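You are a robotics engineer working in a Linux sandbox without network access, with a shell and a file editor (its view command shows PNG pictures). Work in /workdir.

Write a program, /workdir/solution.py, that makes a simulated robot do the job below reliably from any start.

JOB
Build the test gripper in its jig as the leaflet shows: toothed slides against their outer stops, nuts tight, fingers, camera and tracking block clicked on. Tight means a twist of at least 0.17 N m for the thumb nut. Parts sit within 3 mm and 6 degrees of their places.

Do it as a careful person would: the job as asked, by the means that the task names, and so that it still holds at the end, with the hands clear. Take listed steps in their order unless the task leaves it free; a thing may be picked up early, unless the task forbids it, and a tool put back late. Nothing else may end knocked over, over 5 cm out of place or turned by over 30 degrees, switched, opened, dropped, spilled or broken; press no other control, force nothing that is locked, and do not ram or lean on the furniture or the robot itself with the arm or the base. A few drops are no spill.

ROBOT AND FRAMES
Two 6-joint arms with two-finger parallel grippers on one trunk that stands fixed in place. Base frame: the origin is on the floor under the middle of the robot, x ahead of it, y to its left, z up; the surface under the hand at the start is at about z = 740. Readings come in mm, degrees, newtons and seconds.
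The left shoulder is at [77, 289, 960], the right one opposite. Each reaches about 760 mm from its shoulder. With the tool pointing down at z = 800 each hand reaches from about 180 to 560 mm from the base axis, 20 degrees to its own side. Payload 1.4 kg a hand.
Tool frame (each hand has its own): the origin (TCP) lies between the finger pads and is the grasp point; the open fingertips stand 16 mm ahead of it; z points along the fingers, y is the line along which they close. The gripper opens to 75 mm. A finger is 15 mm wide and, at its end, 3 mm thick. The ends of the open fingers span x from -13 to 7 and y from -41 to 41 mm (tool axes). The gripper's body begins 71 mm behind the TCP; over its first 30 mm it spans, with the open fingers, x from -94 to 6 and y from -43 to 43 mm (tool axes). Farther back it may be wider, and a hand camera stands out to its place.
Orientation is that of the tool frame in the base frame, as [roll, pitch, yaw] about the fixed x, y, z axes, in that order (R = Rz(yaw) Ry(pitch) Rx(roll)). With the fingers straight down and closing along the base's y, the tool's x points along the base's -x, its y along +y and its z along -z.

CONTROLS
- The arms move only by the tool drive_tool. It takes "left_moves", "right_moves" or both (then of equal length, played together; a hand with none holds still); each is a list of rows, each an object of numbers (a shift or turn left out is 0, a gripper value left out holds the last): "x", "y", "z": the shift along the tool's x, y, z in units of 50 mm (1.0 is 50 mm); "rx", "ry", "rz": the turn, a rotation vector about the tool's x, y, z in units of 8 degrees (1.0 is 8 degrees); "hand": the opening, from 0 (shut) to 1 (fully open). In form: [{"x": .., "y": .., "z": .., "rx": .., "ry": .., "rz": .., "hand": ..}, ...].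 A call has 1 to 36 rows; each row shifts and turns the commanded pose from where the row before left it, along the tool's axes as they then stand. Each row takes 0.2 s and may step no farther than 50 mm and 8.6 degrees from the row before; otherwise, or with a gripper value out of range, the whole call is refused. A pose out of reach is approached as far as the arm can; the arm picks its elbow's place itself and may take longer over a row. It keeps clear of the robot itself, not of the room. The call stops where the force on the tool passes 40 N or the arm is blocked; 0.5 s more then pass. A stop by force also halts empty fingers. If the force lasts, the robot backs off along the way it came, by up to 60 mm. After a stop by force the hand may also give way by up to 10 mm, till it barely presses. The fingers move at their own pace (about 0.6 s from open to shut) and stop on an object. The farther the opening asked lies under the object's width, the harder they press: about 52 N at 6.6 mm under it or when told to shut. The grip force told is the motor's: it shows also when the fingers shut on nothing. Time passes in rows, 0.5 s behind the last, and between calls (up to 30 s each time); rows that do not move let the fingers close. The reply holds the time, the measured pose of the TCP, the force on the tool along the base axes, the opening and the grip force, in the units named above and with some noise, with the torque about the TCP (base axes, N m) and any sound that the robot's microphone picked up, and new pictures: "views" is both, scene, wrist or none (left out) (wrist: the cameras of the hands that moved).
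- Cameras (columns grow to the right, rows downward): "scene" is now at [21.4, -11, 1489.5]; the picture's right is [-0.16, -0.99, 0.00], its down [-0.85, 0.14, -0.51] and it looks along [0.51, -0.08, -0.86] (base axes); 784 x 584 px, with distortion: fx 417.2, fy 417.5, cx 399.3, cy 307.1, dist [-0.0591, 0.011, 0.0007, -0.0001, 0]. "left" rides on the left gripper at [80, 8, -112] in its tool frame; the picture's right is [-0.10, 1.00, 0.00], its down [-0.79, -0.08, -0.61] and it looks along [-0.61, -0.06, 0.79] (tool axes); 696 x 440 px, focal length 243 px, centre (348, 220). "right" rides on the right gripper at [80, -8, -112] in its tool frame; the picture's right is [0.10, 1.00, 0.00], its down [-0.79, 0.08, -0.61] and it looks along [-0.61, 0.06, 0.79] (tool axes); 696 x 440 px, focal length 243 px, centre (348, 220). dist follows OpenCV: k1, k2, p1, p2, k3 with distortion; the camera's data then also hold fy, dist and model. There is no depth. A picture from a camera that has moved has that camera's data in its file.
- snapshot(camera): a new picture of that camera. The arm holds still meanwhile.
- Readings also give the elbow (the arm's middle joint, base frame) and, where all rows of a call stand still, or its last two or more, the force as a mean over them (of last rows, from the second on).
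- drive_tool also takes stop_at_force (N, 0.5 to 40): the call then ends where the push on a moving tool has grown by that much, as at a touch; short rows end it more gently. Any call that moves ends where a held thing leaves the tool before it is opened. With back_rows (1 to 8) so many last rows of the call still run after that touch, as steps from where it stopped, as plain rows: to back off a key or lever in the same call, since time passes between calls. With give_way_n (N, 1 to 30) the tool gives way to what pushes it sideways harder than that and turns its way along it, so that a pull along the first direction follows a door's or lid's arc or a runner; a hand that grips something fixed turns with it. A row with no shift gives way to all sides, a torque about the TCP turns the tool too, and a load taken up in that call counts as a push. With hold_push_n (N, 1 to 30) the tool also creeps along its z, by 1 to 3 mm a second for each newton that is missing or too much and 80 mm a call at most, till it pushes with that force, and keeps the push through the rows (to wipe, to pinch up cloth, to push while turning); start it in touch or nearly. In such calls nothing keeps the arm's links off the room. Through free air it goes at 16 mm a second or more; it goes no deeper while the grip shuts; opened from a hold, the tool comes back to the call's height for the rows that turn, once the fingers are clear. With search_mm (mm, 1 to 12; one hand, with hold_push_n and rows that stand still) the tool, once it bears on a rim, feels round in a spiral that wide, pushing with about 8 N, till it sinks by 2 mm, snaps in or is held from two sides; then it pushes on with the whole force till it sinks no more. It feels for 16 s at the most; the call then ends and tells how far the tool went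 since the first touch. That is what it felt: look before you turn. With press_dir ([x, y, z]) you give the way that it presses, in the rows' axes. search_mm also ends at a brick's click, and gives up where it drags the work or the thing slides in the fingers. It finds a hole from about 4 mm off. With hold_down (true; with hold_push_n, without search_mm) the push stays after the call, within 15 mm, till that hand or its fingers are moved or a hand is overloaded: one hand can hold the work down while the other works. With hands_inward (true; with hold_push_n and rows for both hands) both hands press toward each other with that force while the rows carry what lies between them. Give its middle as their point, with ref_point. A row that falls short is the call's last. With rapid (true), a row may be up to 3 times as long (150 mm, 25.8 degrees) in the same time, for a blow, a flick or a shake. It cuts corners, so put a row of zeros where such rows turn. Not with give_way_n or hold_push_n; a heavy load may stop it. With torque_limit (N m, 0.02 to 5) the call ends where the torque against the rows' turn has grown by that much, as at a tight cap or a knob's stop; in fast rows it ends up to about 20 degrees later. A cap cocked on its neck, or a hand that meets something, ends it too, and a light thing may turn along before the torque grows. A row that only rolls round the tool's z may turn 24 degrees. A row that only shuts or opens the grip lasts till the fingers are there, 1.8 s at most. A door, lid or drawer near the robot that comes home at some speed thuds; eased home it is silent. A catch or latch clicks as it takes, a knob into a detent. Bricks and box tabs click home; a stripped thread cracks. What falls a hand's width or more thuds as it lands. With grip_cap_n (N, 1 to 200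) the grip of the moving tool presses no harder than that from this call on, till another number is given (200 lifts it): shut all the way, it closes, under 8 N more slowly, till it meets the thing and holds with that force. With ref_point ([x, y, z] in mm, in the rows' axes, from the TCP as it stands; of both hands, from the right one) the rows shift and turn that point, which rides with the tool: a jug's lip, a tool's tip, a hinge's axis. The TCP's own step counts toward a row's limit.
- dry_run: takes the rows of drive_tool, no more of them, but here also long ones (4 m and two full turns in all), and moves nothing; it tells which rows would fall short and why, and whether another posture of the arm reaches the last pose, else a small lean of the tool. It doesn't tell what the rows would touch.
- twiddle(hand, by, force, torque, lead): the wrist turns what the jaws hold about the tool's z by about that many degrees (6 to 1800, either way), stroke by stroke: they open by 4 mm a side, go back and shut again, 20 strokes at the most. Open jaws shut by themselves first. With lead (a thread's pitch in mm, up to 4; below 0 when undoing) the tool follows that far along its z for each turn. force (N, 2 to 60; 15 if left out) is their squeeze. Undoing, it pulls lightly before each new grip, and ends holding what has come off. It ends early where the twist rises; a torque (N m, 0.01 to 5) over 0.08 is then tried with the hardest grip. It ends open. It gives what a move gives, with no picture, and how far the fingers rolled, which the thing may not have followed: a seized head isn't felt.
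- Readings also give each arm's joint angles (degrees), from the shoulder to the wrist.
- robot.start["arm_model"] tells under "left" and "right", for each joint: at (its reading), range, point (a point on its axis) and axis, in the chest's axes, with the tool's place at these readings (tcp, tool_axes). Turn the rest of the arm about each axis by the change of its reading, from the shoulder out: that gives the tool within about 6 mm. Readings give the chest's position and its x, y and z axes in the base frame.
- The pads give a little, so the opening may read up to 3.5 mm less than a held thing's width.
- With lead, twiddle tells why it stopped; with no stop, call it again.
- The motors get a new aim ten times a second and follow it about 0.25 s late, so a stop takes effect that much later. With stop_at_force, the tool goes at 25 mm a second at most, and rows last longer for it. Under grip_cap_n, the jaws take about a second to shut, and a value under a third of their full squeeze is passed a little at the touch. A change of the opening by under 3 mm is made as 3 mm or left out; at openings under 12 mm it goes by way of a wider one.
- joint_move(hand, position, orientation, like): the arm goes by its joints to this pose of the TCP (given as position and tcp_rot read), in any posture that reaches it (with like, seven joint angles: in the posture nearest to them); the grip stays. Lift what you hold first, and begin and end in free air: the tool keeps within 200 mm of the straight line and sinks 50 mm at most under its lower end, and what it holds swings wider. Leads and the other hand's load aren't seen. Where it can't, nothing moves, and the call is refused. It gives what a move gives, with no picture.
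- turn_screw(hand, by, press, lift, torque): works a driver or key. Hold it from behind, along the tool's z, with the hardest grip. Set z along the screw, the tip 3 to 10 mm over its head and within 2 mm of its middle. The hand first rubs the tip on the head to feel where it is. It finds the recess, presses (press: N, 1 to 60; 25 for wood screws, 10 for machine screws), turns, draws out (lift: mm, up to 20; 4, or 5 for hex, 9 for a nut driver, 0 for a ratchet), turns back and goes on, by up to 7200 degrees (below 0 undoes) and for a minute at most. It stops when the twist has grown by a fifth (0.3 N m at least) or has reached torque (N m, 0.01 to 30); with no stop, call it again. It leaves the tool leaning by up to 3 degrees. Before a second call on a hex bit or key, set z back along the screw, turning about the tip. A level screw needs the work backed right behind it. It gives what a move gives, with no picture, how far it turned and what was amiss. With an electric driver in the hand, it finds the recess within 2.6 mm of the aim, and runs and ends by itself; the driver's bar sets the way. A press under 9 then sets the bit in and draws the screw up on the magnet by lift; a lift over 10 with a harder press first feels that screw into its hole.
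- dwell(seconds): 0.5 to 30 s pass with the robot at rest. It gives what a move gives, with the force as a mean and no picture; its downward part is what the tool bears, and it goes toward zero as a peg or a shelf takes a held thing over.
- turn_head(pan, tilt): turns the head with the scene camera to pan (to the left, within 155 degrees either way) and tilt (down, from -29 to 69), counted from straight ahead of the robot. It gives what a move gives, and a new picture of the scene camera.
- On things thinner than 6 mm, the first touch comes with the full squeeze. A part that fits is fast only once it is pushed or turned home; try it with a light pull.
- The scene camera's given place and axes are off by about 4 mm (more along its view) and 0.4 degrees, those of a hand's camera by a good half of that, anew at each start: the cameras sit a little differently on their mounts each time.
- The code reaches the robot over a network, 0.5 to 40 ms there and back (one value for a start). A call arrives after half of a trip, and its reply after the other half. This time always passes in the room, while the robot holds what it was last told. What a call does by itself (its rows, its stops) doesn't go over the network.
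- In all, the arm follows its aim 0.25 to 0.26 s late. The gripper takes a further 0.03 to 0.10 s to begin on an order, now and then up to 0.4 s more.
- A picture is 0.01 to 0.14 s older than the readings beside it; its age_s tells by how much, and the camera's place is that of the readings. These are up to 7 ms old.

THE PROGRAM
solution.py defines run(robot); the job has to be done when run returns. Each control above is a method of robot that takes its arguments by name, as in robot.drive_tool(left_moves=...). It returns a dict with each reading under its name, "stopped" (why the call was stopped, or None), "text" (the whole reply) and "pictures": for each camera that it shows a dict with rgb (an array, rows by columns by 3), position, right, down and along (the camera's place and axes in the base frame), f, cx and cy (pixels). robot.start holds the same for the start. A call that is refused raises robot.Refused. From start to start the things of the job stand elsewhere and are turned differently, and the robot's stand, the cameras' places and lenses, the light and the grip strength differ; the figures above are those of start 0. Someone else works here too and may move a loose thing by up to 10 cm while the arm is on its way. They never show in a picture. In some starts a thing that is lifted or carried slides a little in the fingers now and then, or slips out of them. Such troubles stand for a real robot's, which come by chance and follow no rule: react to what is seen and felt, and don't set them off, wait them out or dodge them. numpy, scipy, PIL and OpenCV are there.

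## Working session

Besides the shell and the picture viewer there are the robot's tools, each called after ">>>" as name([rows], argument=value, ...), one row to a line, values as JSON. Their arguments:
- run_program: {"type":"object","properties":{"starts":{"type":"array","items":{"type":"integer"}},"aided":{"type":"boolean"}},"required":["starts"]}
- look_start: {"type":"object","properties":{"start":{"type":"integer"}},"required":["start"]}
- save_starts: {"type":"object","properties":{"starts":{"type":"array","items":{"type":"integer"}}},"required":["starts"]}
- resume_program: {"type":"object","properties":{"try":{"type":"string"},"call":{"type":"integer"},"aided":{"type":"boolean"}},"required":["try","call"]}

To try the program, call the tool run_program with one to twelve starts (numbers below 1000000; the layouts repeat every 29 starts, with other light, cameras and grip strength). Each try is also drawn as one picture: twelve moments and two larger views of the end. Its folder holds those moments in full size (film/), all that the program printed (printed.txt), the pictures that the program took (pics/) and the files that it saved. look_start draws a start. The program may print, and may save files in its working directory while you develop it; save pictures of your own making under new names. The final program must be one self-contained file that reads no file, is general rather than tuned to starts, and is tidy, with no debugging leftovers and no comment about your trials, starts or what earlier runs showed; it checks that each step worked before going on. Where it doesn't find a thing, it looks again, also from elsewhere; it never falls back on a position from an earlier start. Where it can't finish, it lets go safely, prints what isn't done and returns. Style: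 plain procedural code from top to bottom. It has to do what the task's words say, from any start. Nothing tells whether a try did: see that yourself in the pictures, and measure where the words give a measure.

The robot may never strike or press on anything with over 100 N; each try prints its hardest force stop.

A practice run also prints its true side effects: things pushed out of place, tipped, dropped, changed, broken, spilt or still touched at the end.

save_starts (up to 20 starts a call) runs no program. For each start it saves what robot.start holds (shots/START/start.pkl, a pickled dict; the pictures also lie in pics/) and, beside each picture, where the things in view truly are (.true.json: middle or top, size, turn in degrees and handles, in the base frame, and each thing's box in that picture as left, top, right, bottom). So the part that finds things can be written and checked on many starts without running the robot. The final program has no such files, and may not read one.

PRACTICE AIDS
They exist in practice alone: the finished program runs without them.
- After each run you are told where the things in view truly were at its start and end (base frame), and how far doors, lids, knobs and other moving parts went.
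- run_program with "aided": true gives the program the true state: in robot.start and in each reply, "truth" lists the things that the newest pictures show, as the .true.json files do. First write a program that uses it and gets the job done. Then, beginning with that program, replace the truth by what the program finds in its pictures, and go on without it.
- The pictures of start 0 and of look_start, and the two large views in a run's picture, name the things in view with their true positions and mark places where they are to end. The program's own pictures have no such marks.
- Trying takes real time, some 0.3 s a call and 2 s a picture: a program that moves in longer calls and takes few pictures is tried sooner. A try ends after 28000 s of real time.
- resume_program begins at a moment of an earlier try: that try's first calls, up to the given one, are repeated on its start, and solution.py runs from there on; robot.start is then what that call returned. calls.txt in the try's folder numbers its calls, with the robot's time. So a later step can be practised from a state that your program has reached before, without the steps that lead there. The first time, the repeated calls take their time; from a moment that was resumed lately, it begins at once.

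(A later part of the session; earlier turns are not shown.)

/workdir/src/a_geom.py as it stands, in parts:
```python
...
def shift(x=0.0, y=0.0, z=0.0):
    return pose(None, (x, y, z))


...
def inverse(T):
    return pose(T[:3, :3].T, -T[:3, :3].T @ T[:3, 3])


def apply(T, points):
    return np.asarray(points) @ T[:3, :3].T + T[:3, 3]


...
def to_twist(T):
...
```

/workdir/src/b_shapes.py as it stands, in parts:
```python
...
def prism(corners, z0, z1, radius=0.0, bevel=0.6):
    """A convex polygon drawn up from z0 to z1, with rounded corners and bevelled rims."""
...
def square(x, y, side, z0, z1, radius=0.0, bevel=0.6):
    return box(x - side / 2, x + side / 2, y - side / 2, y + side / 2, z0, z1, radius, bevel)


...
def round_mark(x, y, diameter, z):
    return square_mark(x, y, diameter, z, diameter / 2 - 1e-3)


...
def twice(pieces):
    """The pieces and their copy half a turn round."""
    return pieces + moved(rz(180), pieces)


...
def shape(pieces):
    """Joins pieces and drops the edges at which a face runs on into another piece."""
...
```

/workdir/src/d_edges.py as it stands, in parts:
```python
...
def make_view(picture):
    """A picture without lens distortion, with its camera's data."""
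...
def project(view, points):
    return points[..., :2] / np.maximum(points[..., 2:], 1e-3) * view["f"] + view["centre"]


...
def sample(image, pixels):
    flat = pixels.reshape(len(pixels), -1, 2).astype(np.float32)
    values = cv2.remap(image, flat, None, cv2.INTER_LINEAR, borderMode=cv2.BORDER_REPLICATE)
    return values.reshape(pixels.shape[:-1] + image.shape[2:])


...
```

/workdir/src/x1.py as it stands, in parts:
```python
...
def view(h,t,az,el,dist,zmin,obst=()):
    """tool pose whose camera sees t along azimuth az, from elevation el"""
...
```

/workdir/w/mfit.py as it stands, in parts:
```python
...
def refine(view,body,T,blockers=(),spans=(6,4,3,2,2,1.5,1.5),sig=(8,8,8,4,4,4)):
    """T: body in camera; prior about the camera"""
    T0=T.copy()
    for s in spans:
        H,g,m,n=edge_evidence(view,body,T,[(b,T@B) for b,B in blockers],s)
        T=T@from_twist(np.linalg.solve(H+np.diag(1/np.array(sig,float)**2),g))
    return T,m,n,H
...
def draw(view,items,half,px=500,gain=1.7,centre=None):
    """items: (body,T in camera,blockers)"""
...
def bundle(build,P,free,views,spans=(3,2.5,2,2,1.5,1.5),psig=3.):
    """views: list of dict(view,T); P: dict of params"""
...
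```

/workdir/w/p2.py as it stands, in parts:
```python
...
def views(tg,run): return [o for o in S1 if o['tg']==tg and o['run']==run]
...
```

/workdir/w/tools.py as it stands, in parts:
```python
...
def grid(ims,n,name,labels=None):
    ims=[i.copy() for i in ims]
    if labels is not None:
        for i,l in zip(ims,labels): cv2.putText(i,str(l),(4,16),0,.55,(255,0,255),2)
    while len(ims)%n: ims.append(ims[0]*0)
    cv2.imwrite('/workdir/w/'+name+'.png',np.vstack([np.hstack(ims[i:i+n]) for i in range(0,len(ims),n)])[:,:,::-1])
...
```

View /workdir/w/a.png

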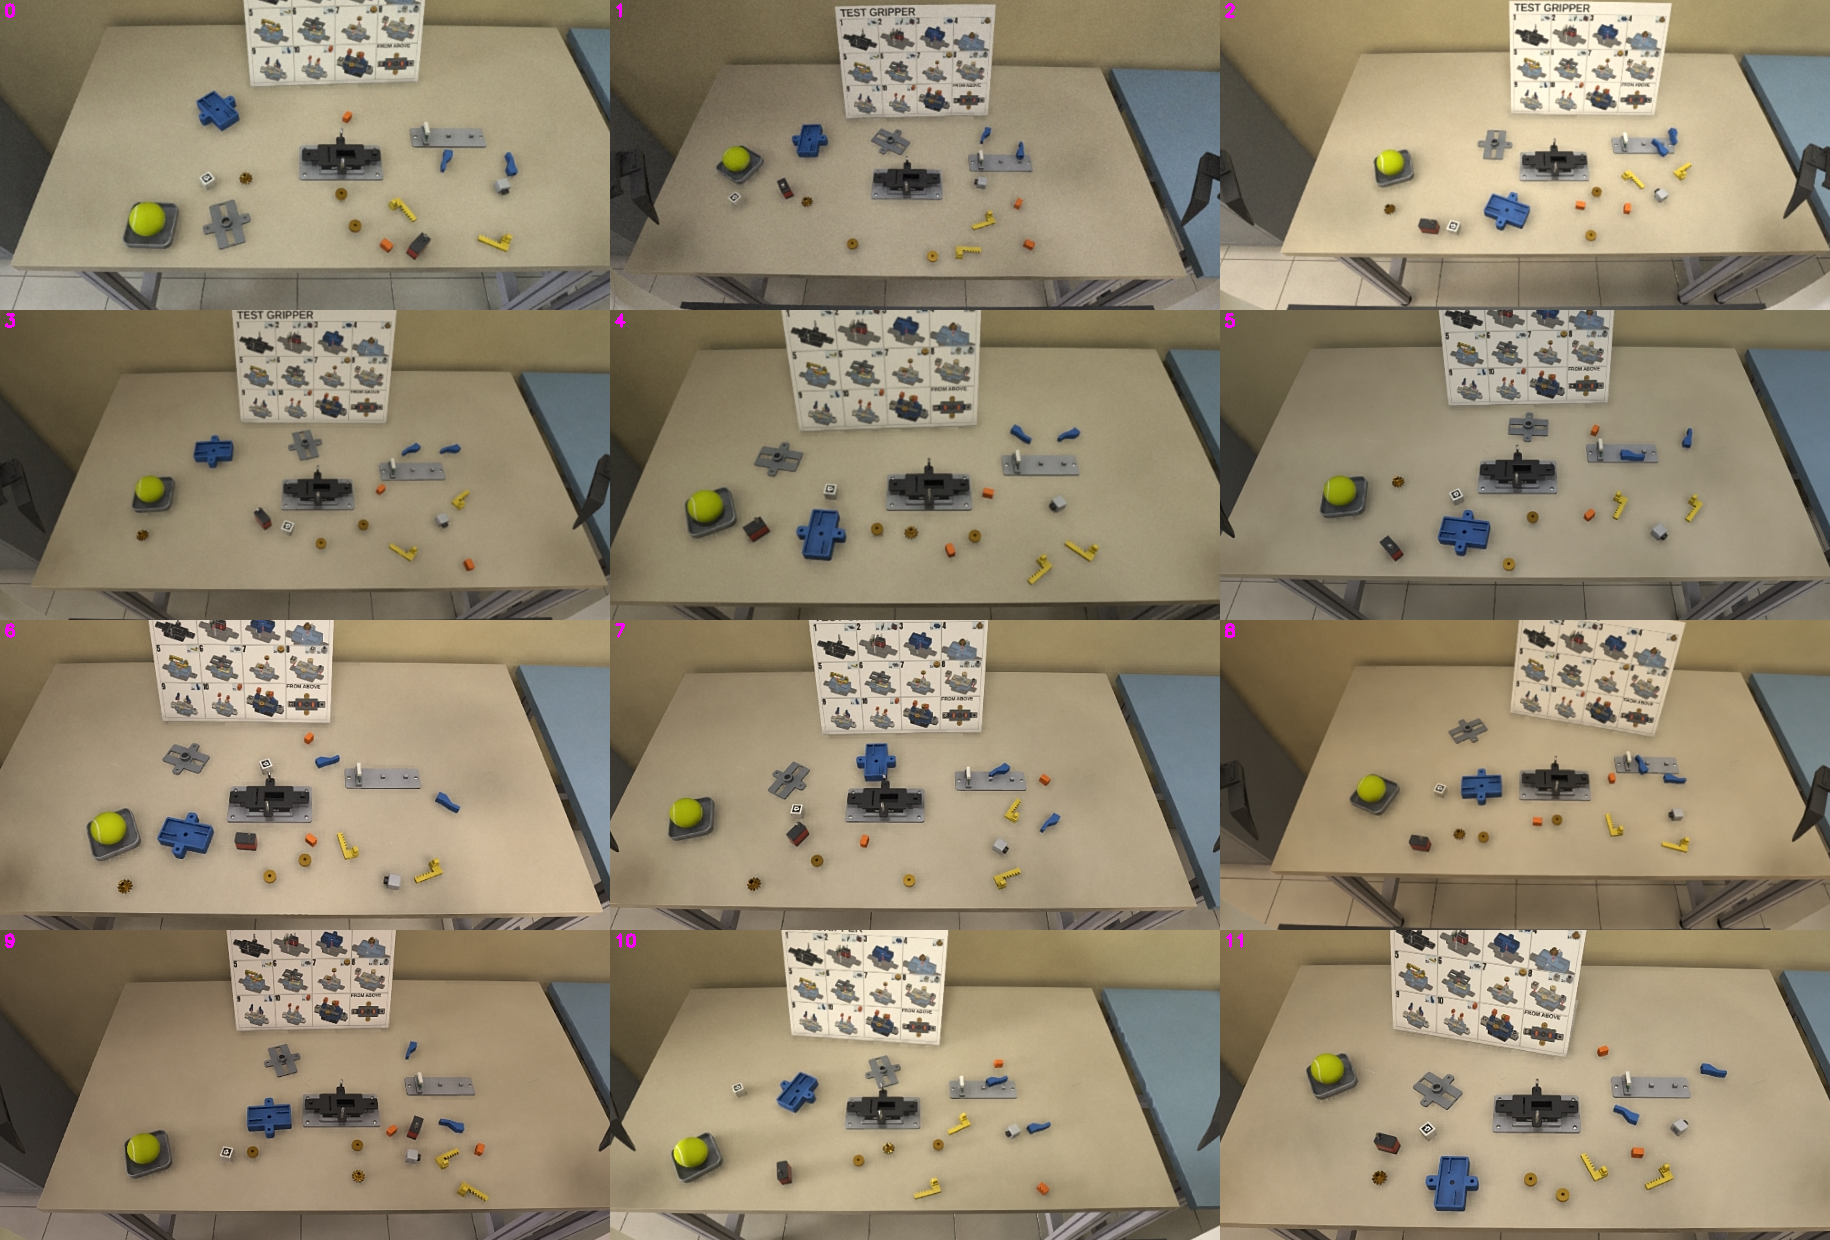

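```bash
cd /workdir/w; cat > p4.py <<'E'
from p2 import *
def rack(P):
    p=box(P['x0'],P['x1'],-P['y'],P['y'],0,P['h'],P['r'],.5)+box(-P['hx'],P['hx'],-P['hy'],P['hy'],P['h'],P['hz'],2,.5)
    p+=square(P['p0'],0,P['s'],P['h'],P['pz'],0,.5)+square(P['p1'],0,P['s'],P['h'],P['pz'],0,.5)+round_mark(P['c0'],0,P['cd'],P['h']+.5)+round_mark(P['c1'],0,P['cd'],P['h']+.5)
    return p
P=dict(x0=-27,x1=135,y=28,h=5,r=5,hx=6,hy=26,hz=14,p0=55,p1=106,s=8,pz=13,c0=-17,c1=125,cd=8)
T=shift(565,-165,740)@rz(-90)
W=views('rack','008')+views('card','007')
def rect(o,T,z,lo,hi,s):
    a,b=np.meshgrid(np.arange(lo[0],hi[0],1/s),np.arange(hi[1],lo[1],-1/s)); view=make_view(o['pic'])
    im=sample(view['rgb'],project(view,apply(inverse(o['C'])@T,np.dstack([a,b,a*0+z])))); im=(255*np.clip(im/255*1.5,0,1)**.8).astype('uint8').copy()
    for x in range(-300,300,10):
        for y in range(-200,200,10): cv2.circle(im,(int((x-lo[0])*s),int((hi[1]-y)*s)),3 if x%50==0 and y%50==0 else 1,(255,0,0),-1)
    return im
if __name__=='__main__':
  ims=[rect(W[k],T,6.5,(-40,-40),(160,40),4) for k in(3,4,10,11)]
  B=views('block','007')
  b=[rect(B[k],shift(439,457,740)@rz(-127),26,(-20,-20),(20,20),8) for k in(2,3,4,5,6)]
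  cv2.imwrite('a.png',np.vstack([np.hstack(ims[:2]),np.hstack(ims[2:]),np.hstack(b)])[:,:,::-1])
E
python p4.py
```

```text
(no output)
```

View /workdir/w/a.png

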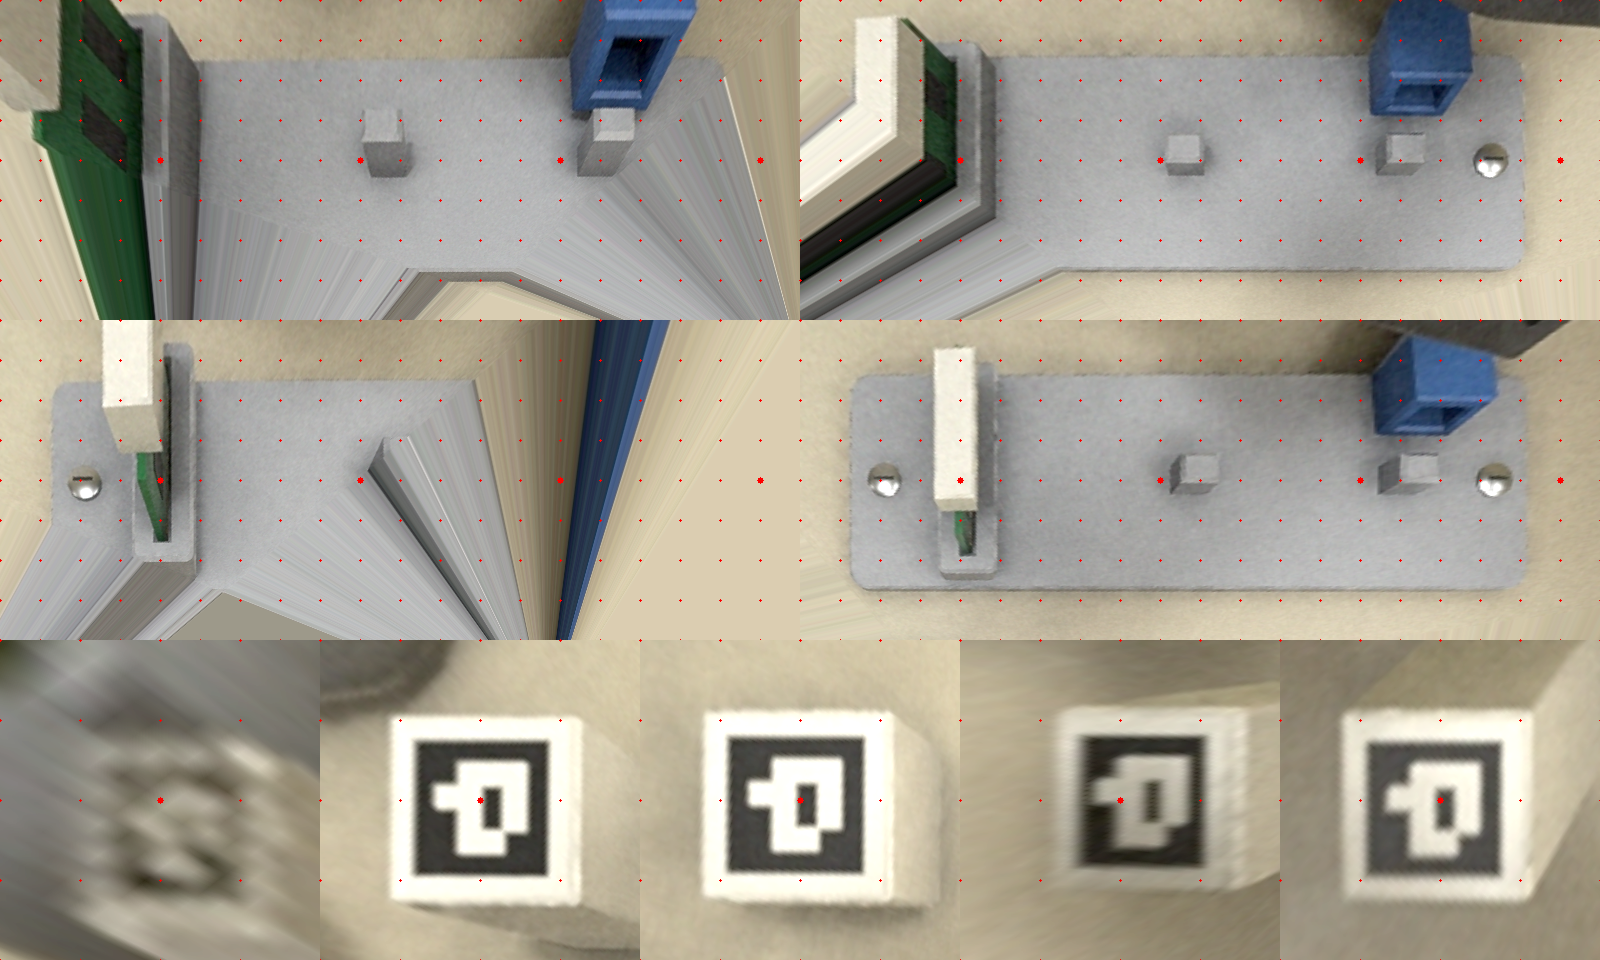

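```bash
cd /workdir/w; cat > p5.py <<'E'
from p4 import *
def rack(P):
    p=box(-85,85,-P['y'],P['y'],0,P['h'],P['r'],.5)+box(P['h0'],P['h1'],-P['hy'],P['hy'],P['h'],P['hz'],2,.5)
    p+=square(P['p0'],0,P['s'],P['h'],P['pz'],0,.5)+square(P['p1'],0,P['s'],P['h'],P['pz'],0,.5)+twice(round_mark(P['c1'],0,P['cd'],P['h']+.5))
    return p
P=dict(y=26.5,h=5,r=5,h0=-62,h1=-48,hy=25,hz=14,p0=-1,p1=53,s=9,pz=14,c1=76,cd=8)
T=shift(565,-165-57,741.5)@rz(-90); V=[]; body=shape(rack(P))
for o in W:
    v=make_view(o['pic']); T1,m,n,H=refine(v,body,inverse(o['C'])@T,spans=(5,4,3,2,2),sig=(2,2,2,.3,.3,.5)); V.append(dict(view=v,T=T1))
bundle(rack,P,list(P),V,psig=1.5)
print([to_twist(inverse(T)@o['C']@v['T']).round(1) for o,v in zip(W,V)])
ims=[draw(V[k]['view'],[(shape(rack(P)),V[k]['T'],())],100,(600,400)) for k in(2,11)]
def slide(P):
    p=box(-P['x0'],P['x1'],P['y0'],P['y1'],0,P['h'],0,0)+box(P['x1']-58,P['x1'],P['y0'],P['yr'],0,P['h'],0,0)
    for k in range(6):
        x=P['t0']-k*2*np.pi
        p+=prism([(x-P['w0'],P['yr']),(x+P['w0'],P['yr']),(x+P['w1'],P['yt']),(x-P['w1'],P['yt'])],0,P['h'],0,0)
    p+=box(-P['a0'],P['a1'],-P['ay'],P['ay'],P['h']+.01,P['az'],0,.3)+square(0,0,P['s'],P['az']+.01,P['top'],0,.5)
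    return p
P=dict(x0=8,x1=7.5,y0=-22,y1=6,h=7.6,yr=-14.2,t0=-16.4,w0=2.4,w1=.7,yt=-10.2,a0=7,a1=7,ay=6,az=13.5,s=10,top=25.5)
V=[]
for tg,T in(('slide2',shift(389,-154,741.5)@rz(-72)@shift(21.5,8,0)),('slide1',shift(308,-115,741.5)@rz(87)@shift(21.5,8,0))):
  for o in views(tg,'008'):
    v=make_view(o['pic']); T1,m,n,H=refine(v,shape(slide(P)),inverse(o['C'])@T,spans=(5,4,3,2,2),sig=(2,2,2,.3,.3,.5)); V.append(dict(view=v,T=T1))
bundle(slide,P,list(P),V,psig=1,spans=(3,2,2,2,1.5,1.5,1.5))
ims+=[draw(V[k]['view'],[(shape(slide(P)),V[k]['T'],())],22,(600,400),centre=[0,-3,12]) for k in(0,2,6)]
im=cv2.imread('../runs/004_start1/pics/010_right.png')[::-1,::-1,::-1][::1]
ims.append(cv2.resize(cv2.convertScaleAbs(im[275:365,265:400],alpha=1.6),(600,400),interpolation=cv2.INTER_CUBIC))
tools.grid(ims,3,'a')
E
python p5.py
```

```text
y=26.60(0.04) h=4.89(0.05) r=5.46(0.23) h0=-62.34(0.11) h1=-48.23(0.11) hy=24.95(0.08) hz=14.26(0.09) p0=-0.95(0.13) p1=52.52(0.15) s=7.97(0.07) pz=14.14(0.10) c1=76.07(0.13) cd=8.02(0.17) fit [0.38 0.57 0.64 0.4  0.5  0.36 0.39 0.34 0.33 0.27 0.37 0.45 0.4  0.43]
[array([-0.9,  0.3,  0.9,  1.4,  0.6,  0.5]), array([ 0.4, -0.5, -0.3,  1. , -0.1,  0.1]), array([ 0.4,  0.4, -0.4,  0.9, -0.1,  0.3]), array([ 0.3,  0.3, -0.9,  0.3, -0.2,  0. ]), array([-0.2,  0.3, -1.4,  0.7, -0.5, -0.1]), array([-0. ,  0.4, -1.4, -0.6,  0.4,  1.6]), array([-0.8,  0.5,  0.6, -0.4,  0.4, -0.1]), array([-1.7, -0. ,  0.7,  0. ,  0.9,  0.3]), array([-0.7, -1.1, -0.1, -0.3,  0.5, -0.2]), array([-1.1,  4.4, -1.7, -0.1, -0.2,  0.2]), array([ 0.3,  0.4, -1.5,  0.3,  0.6,  0.7]), array([-0.1, -0.2,  0.3,  0.5,  0. ,  0.3]), array([-1.7,  1.4, -2.3,  0.2,  0.5,  0.5]), array([-1.7,  0.5, -1. , -1.1,  0.2,  0.7])]
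x0=8.16(0.08) x1=7.82(0.07) y0=-21.93(0.07) y1=6.05(0.07) h=7.58(0.04) yr=-14.30(0.07) t0=-16.17(0.07) w0=2.36(0.05) w1=0.82(0.03) yt=-10.37(0.07) a0=7.20(0.10) a1=6.91(0.09) ay=6.03(0.05) az=13.31(0.08) s=9.41(0.08) top=25.48(0.09) fit [0.69 0.67 0.71 0.8  0.78 0.7  0.7  0.69 0.74 0.71 0.77 0.74 0.69 0.36]
```

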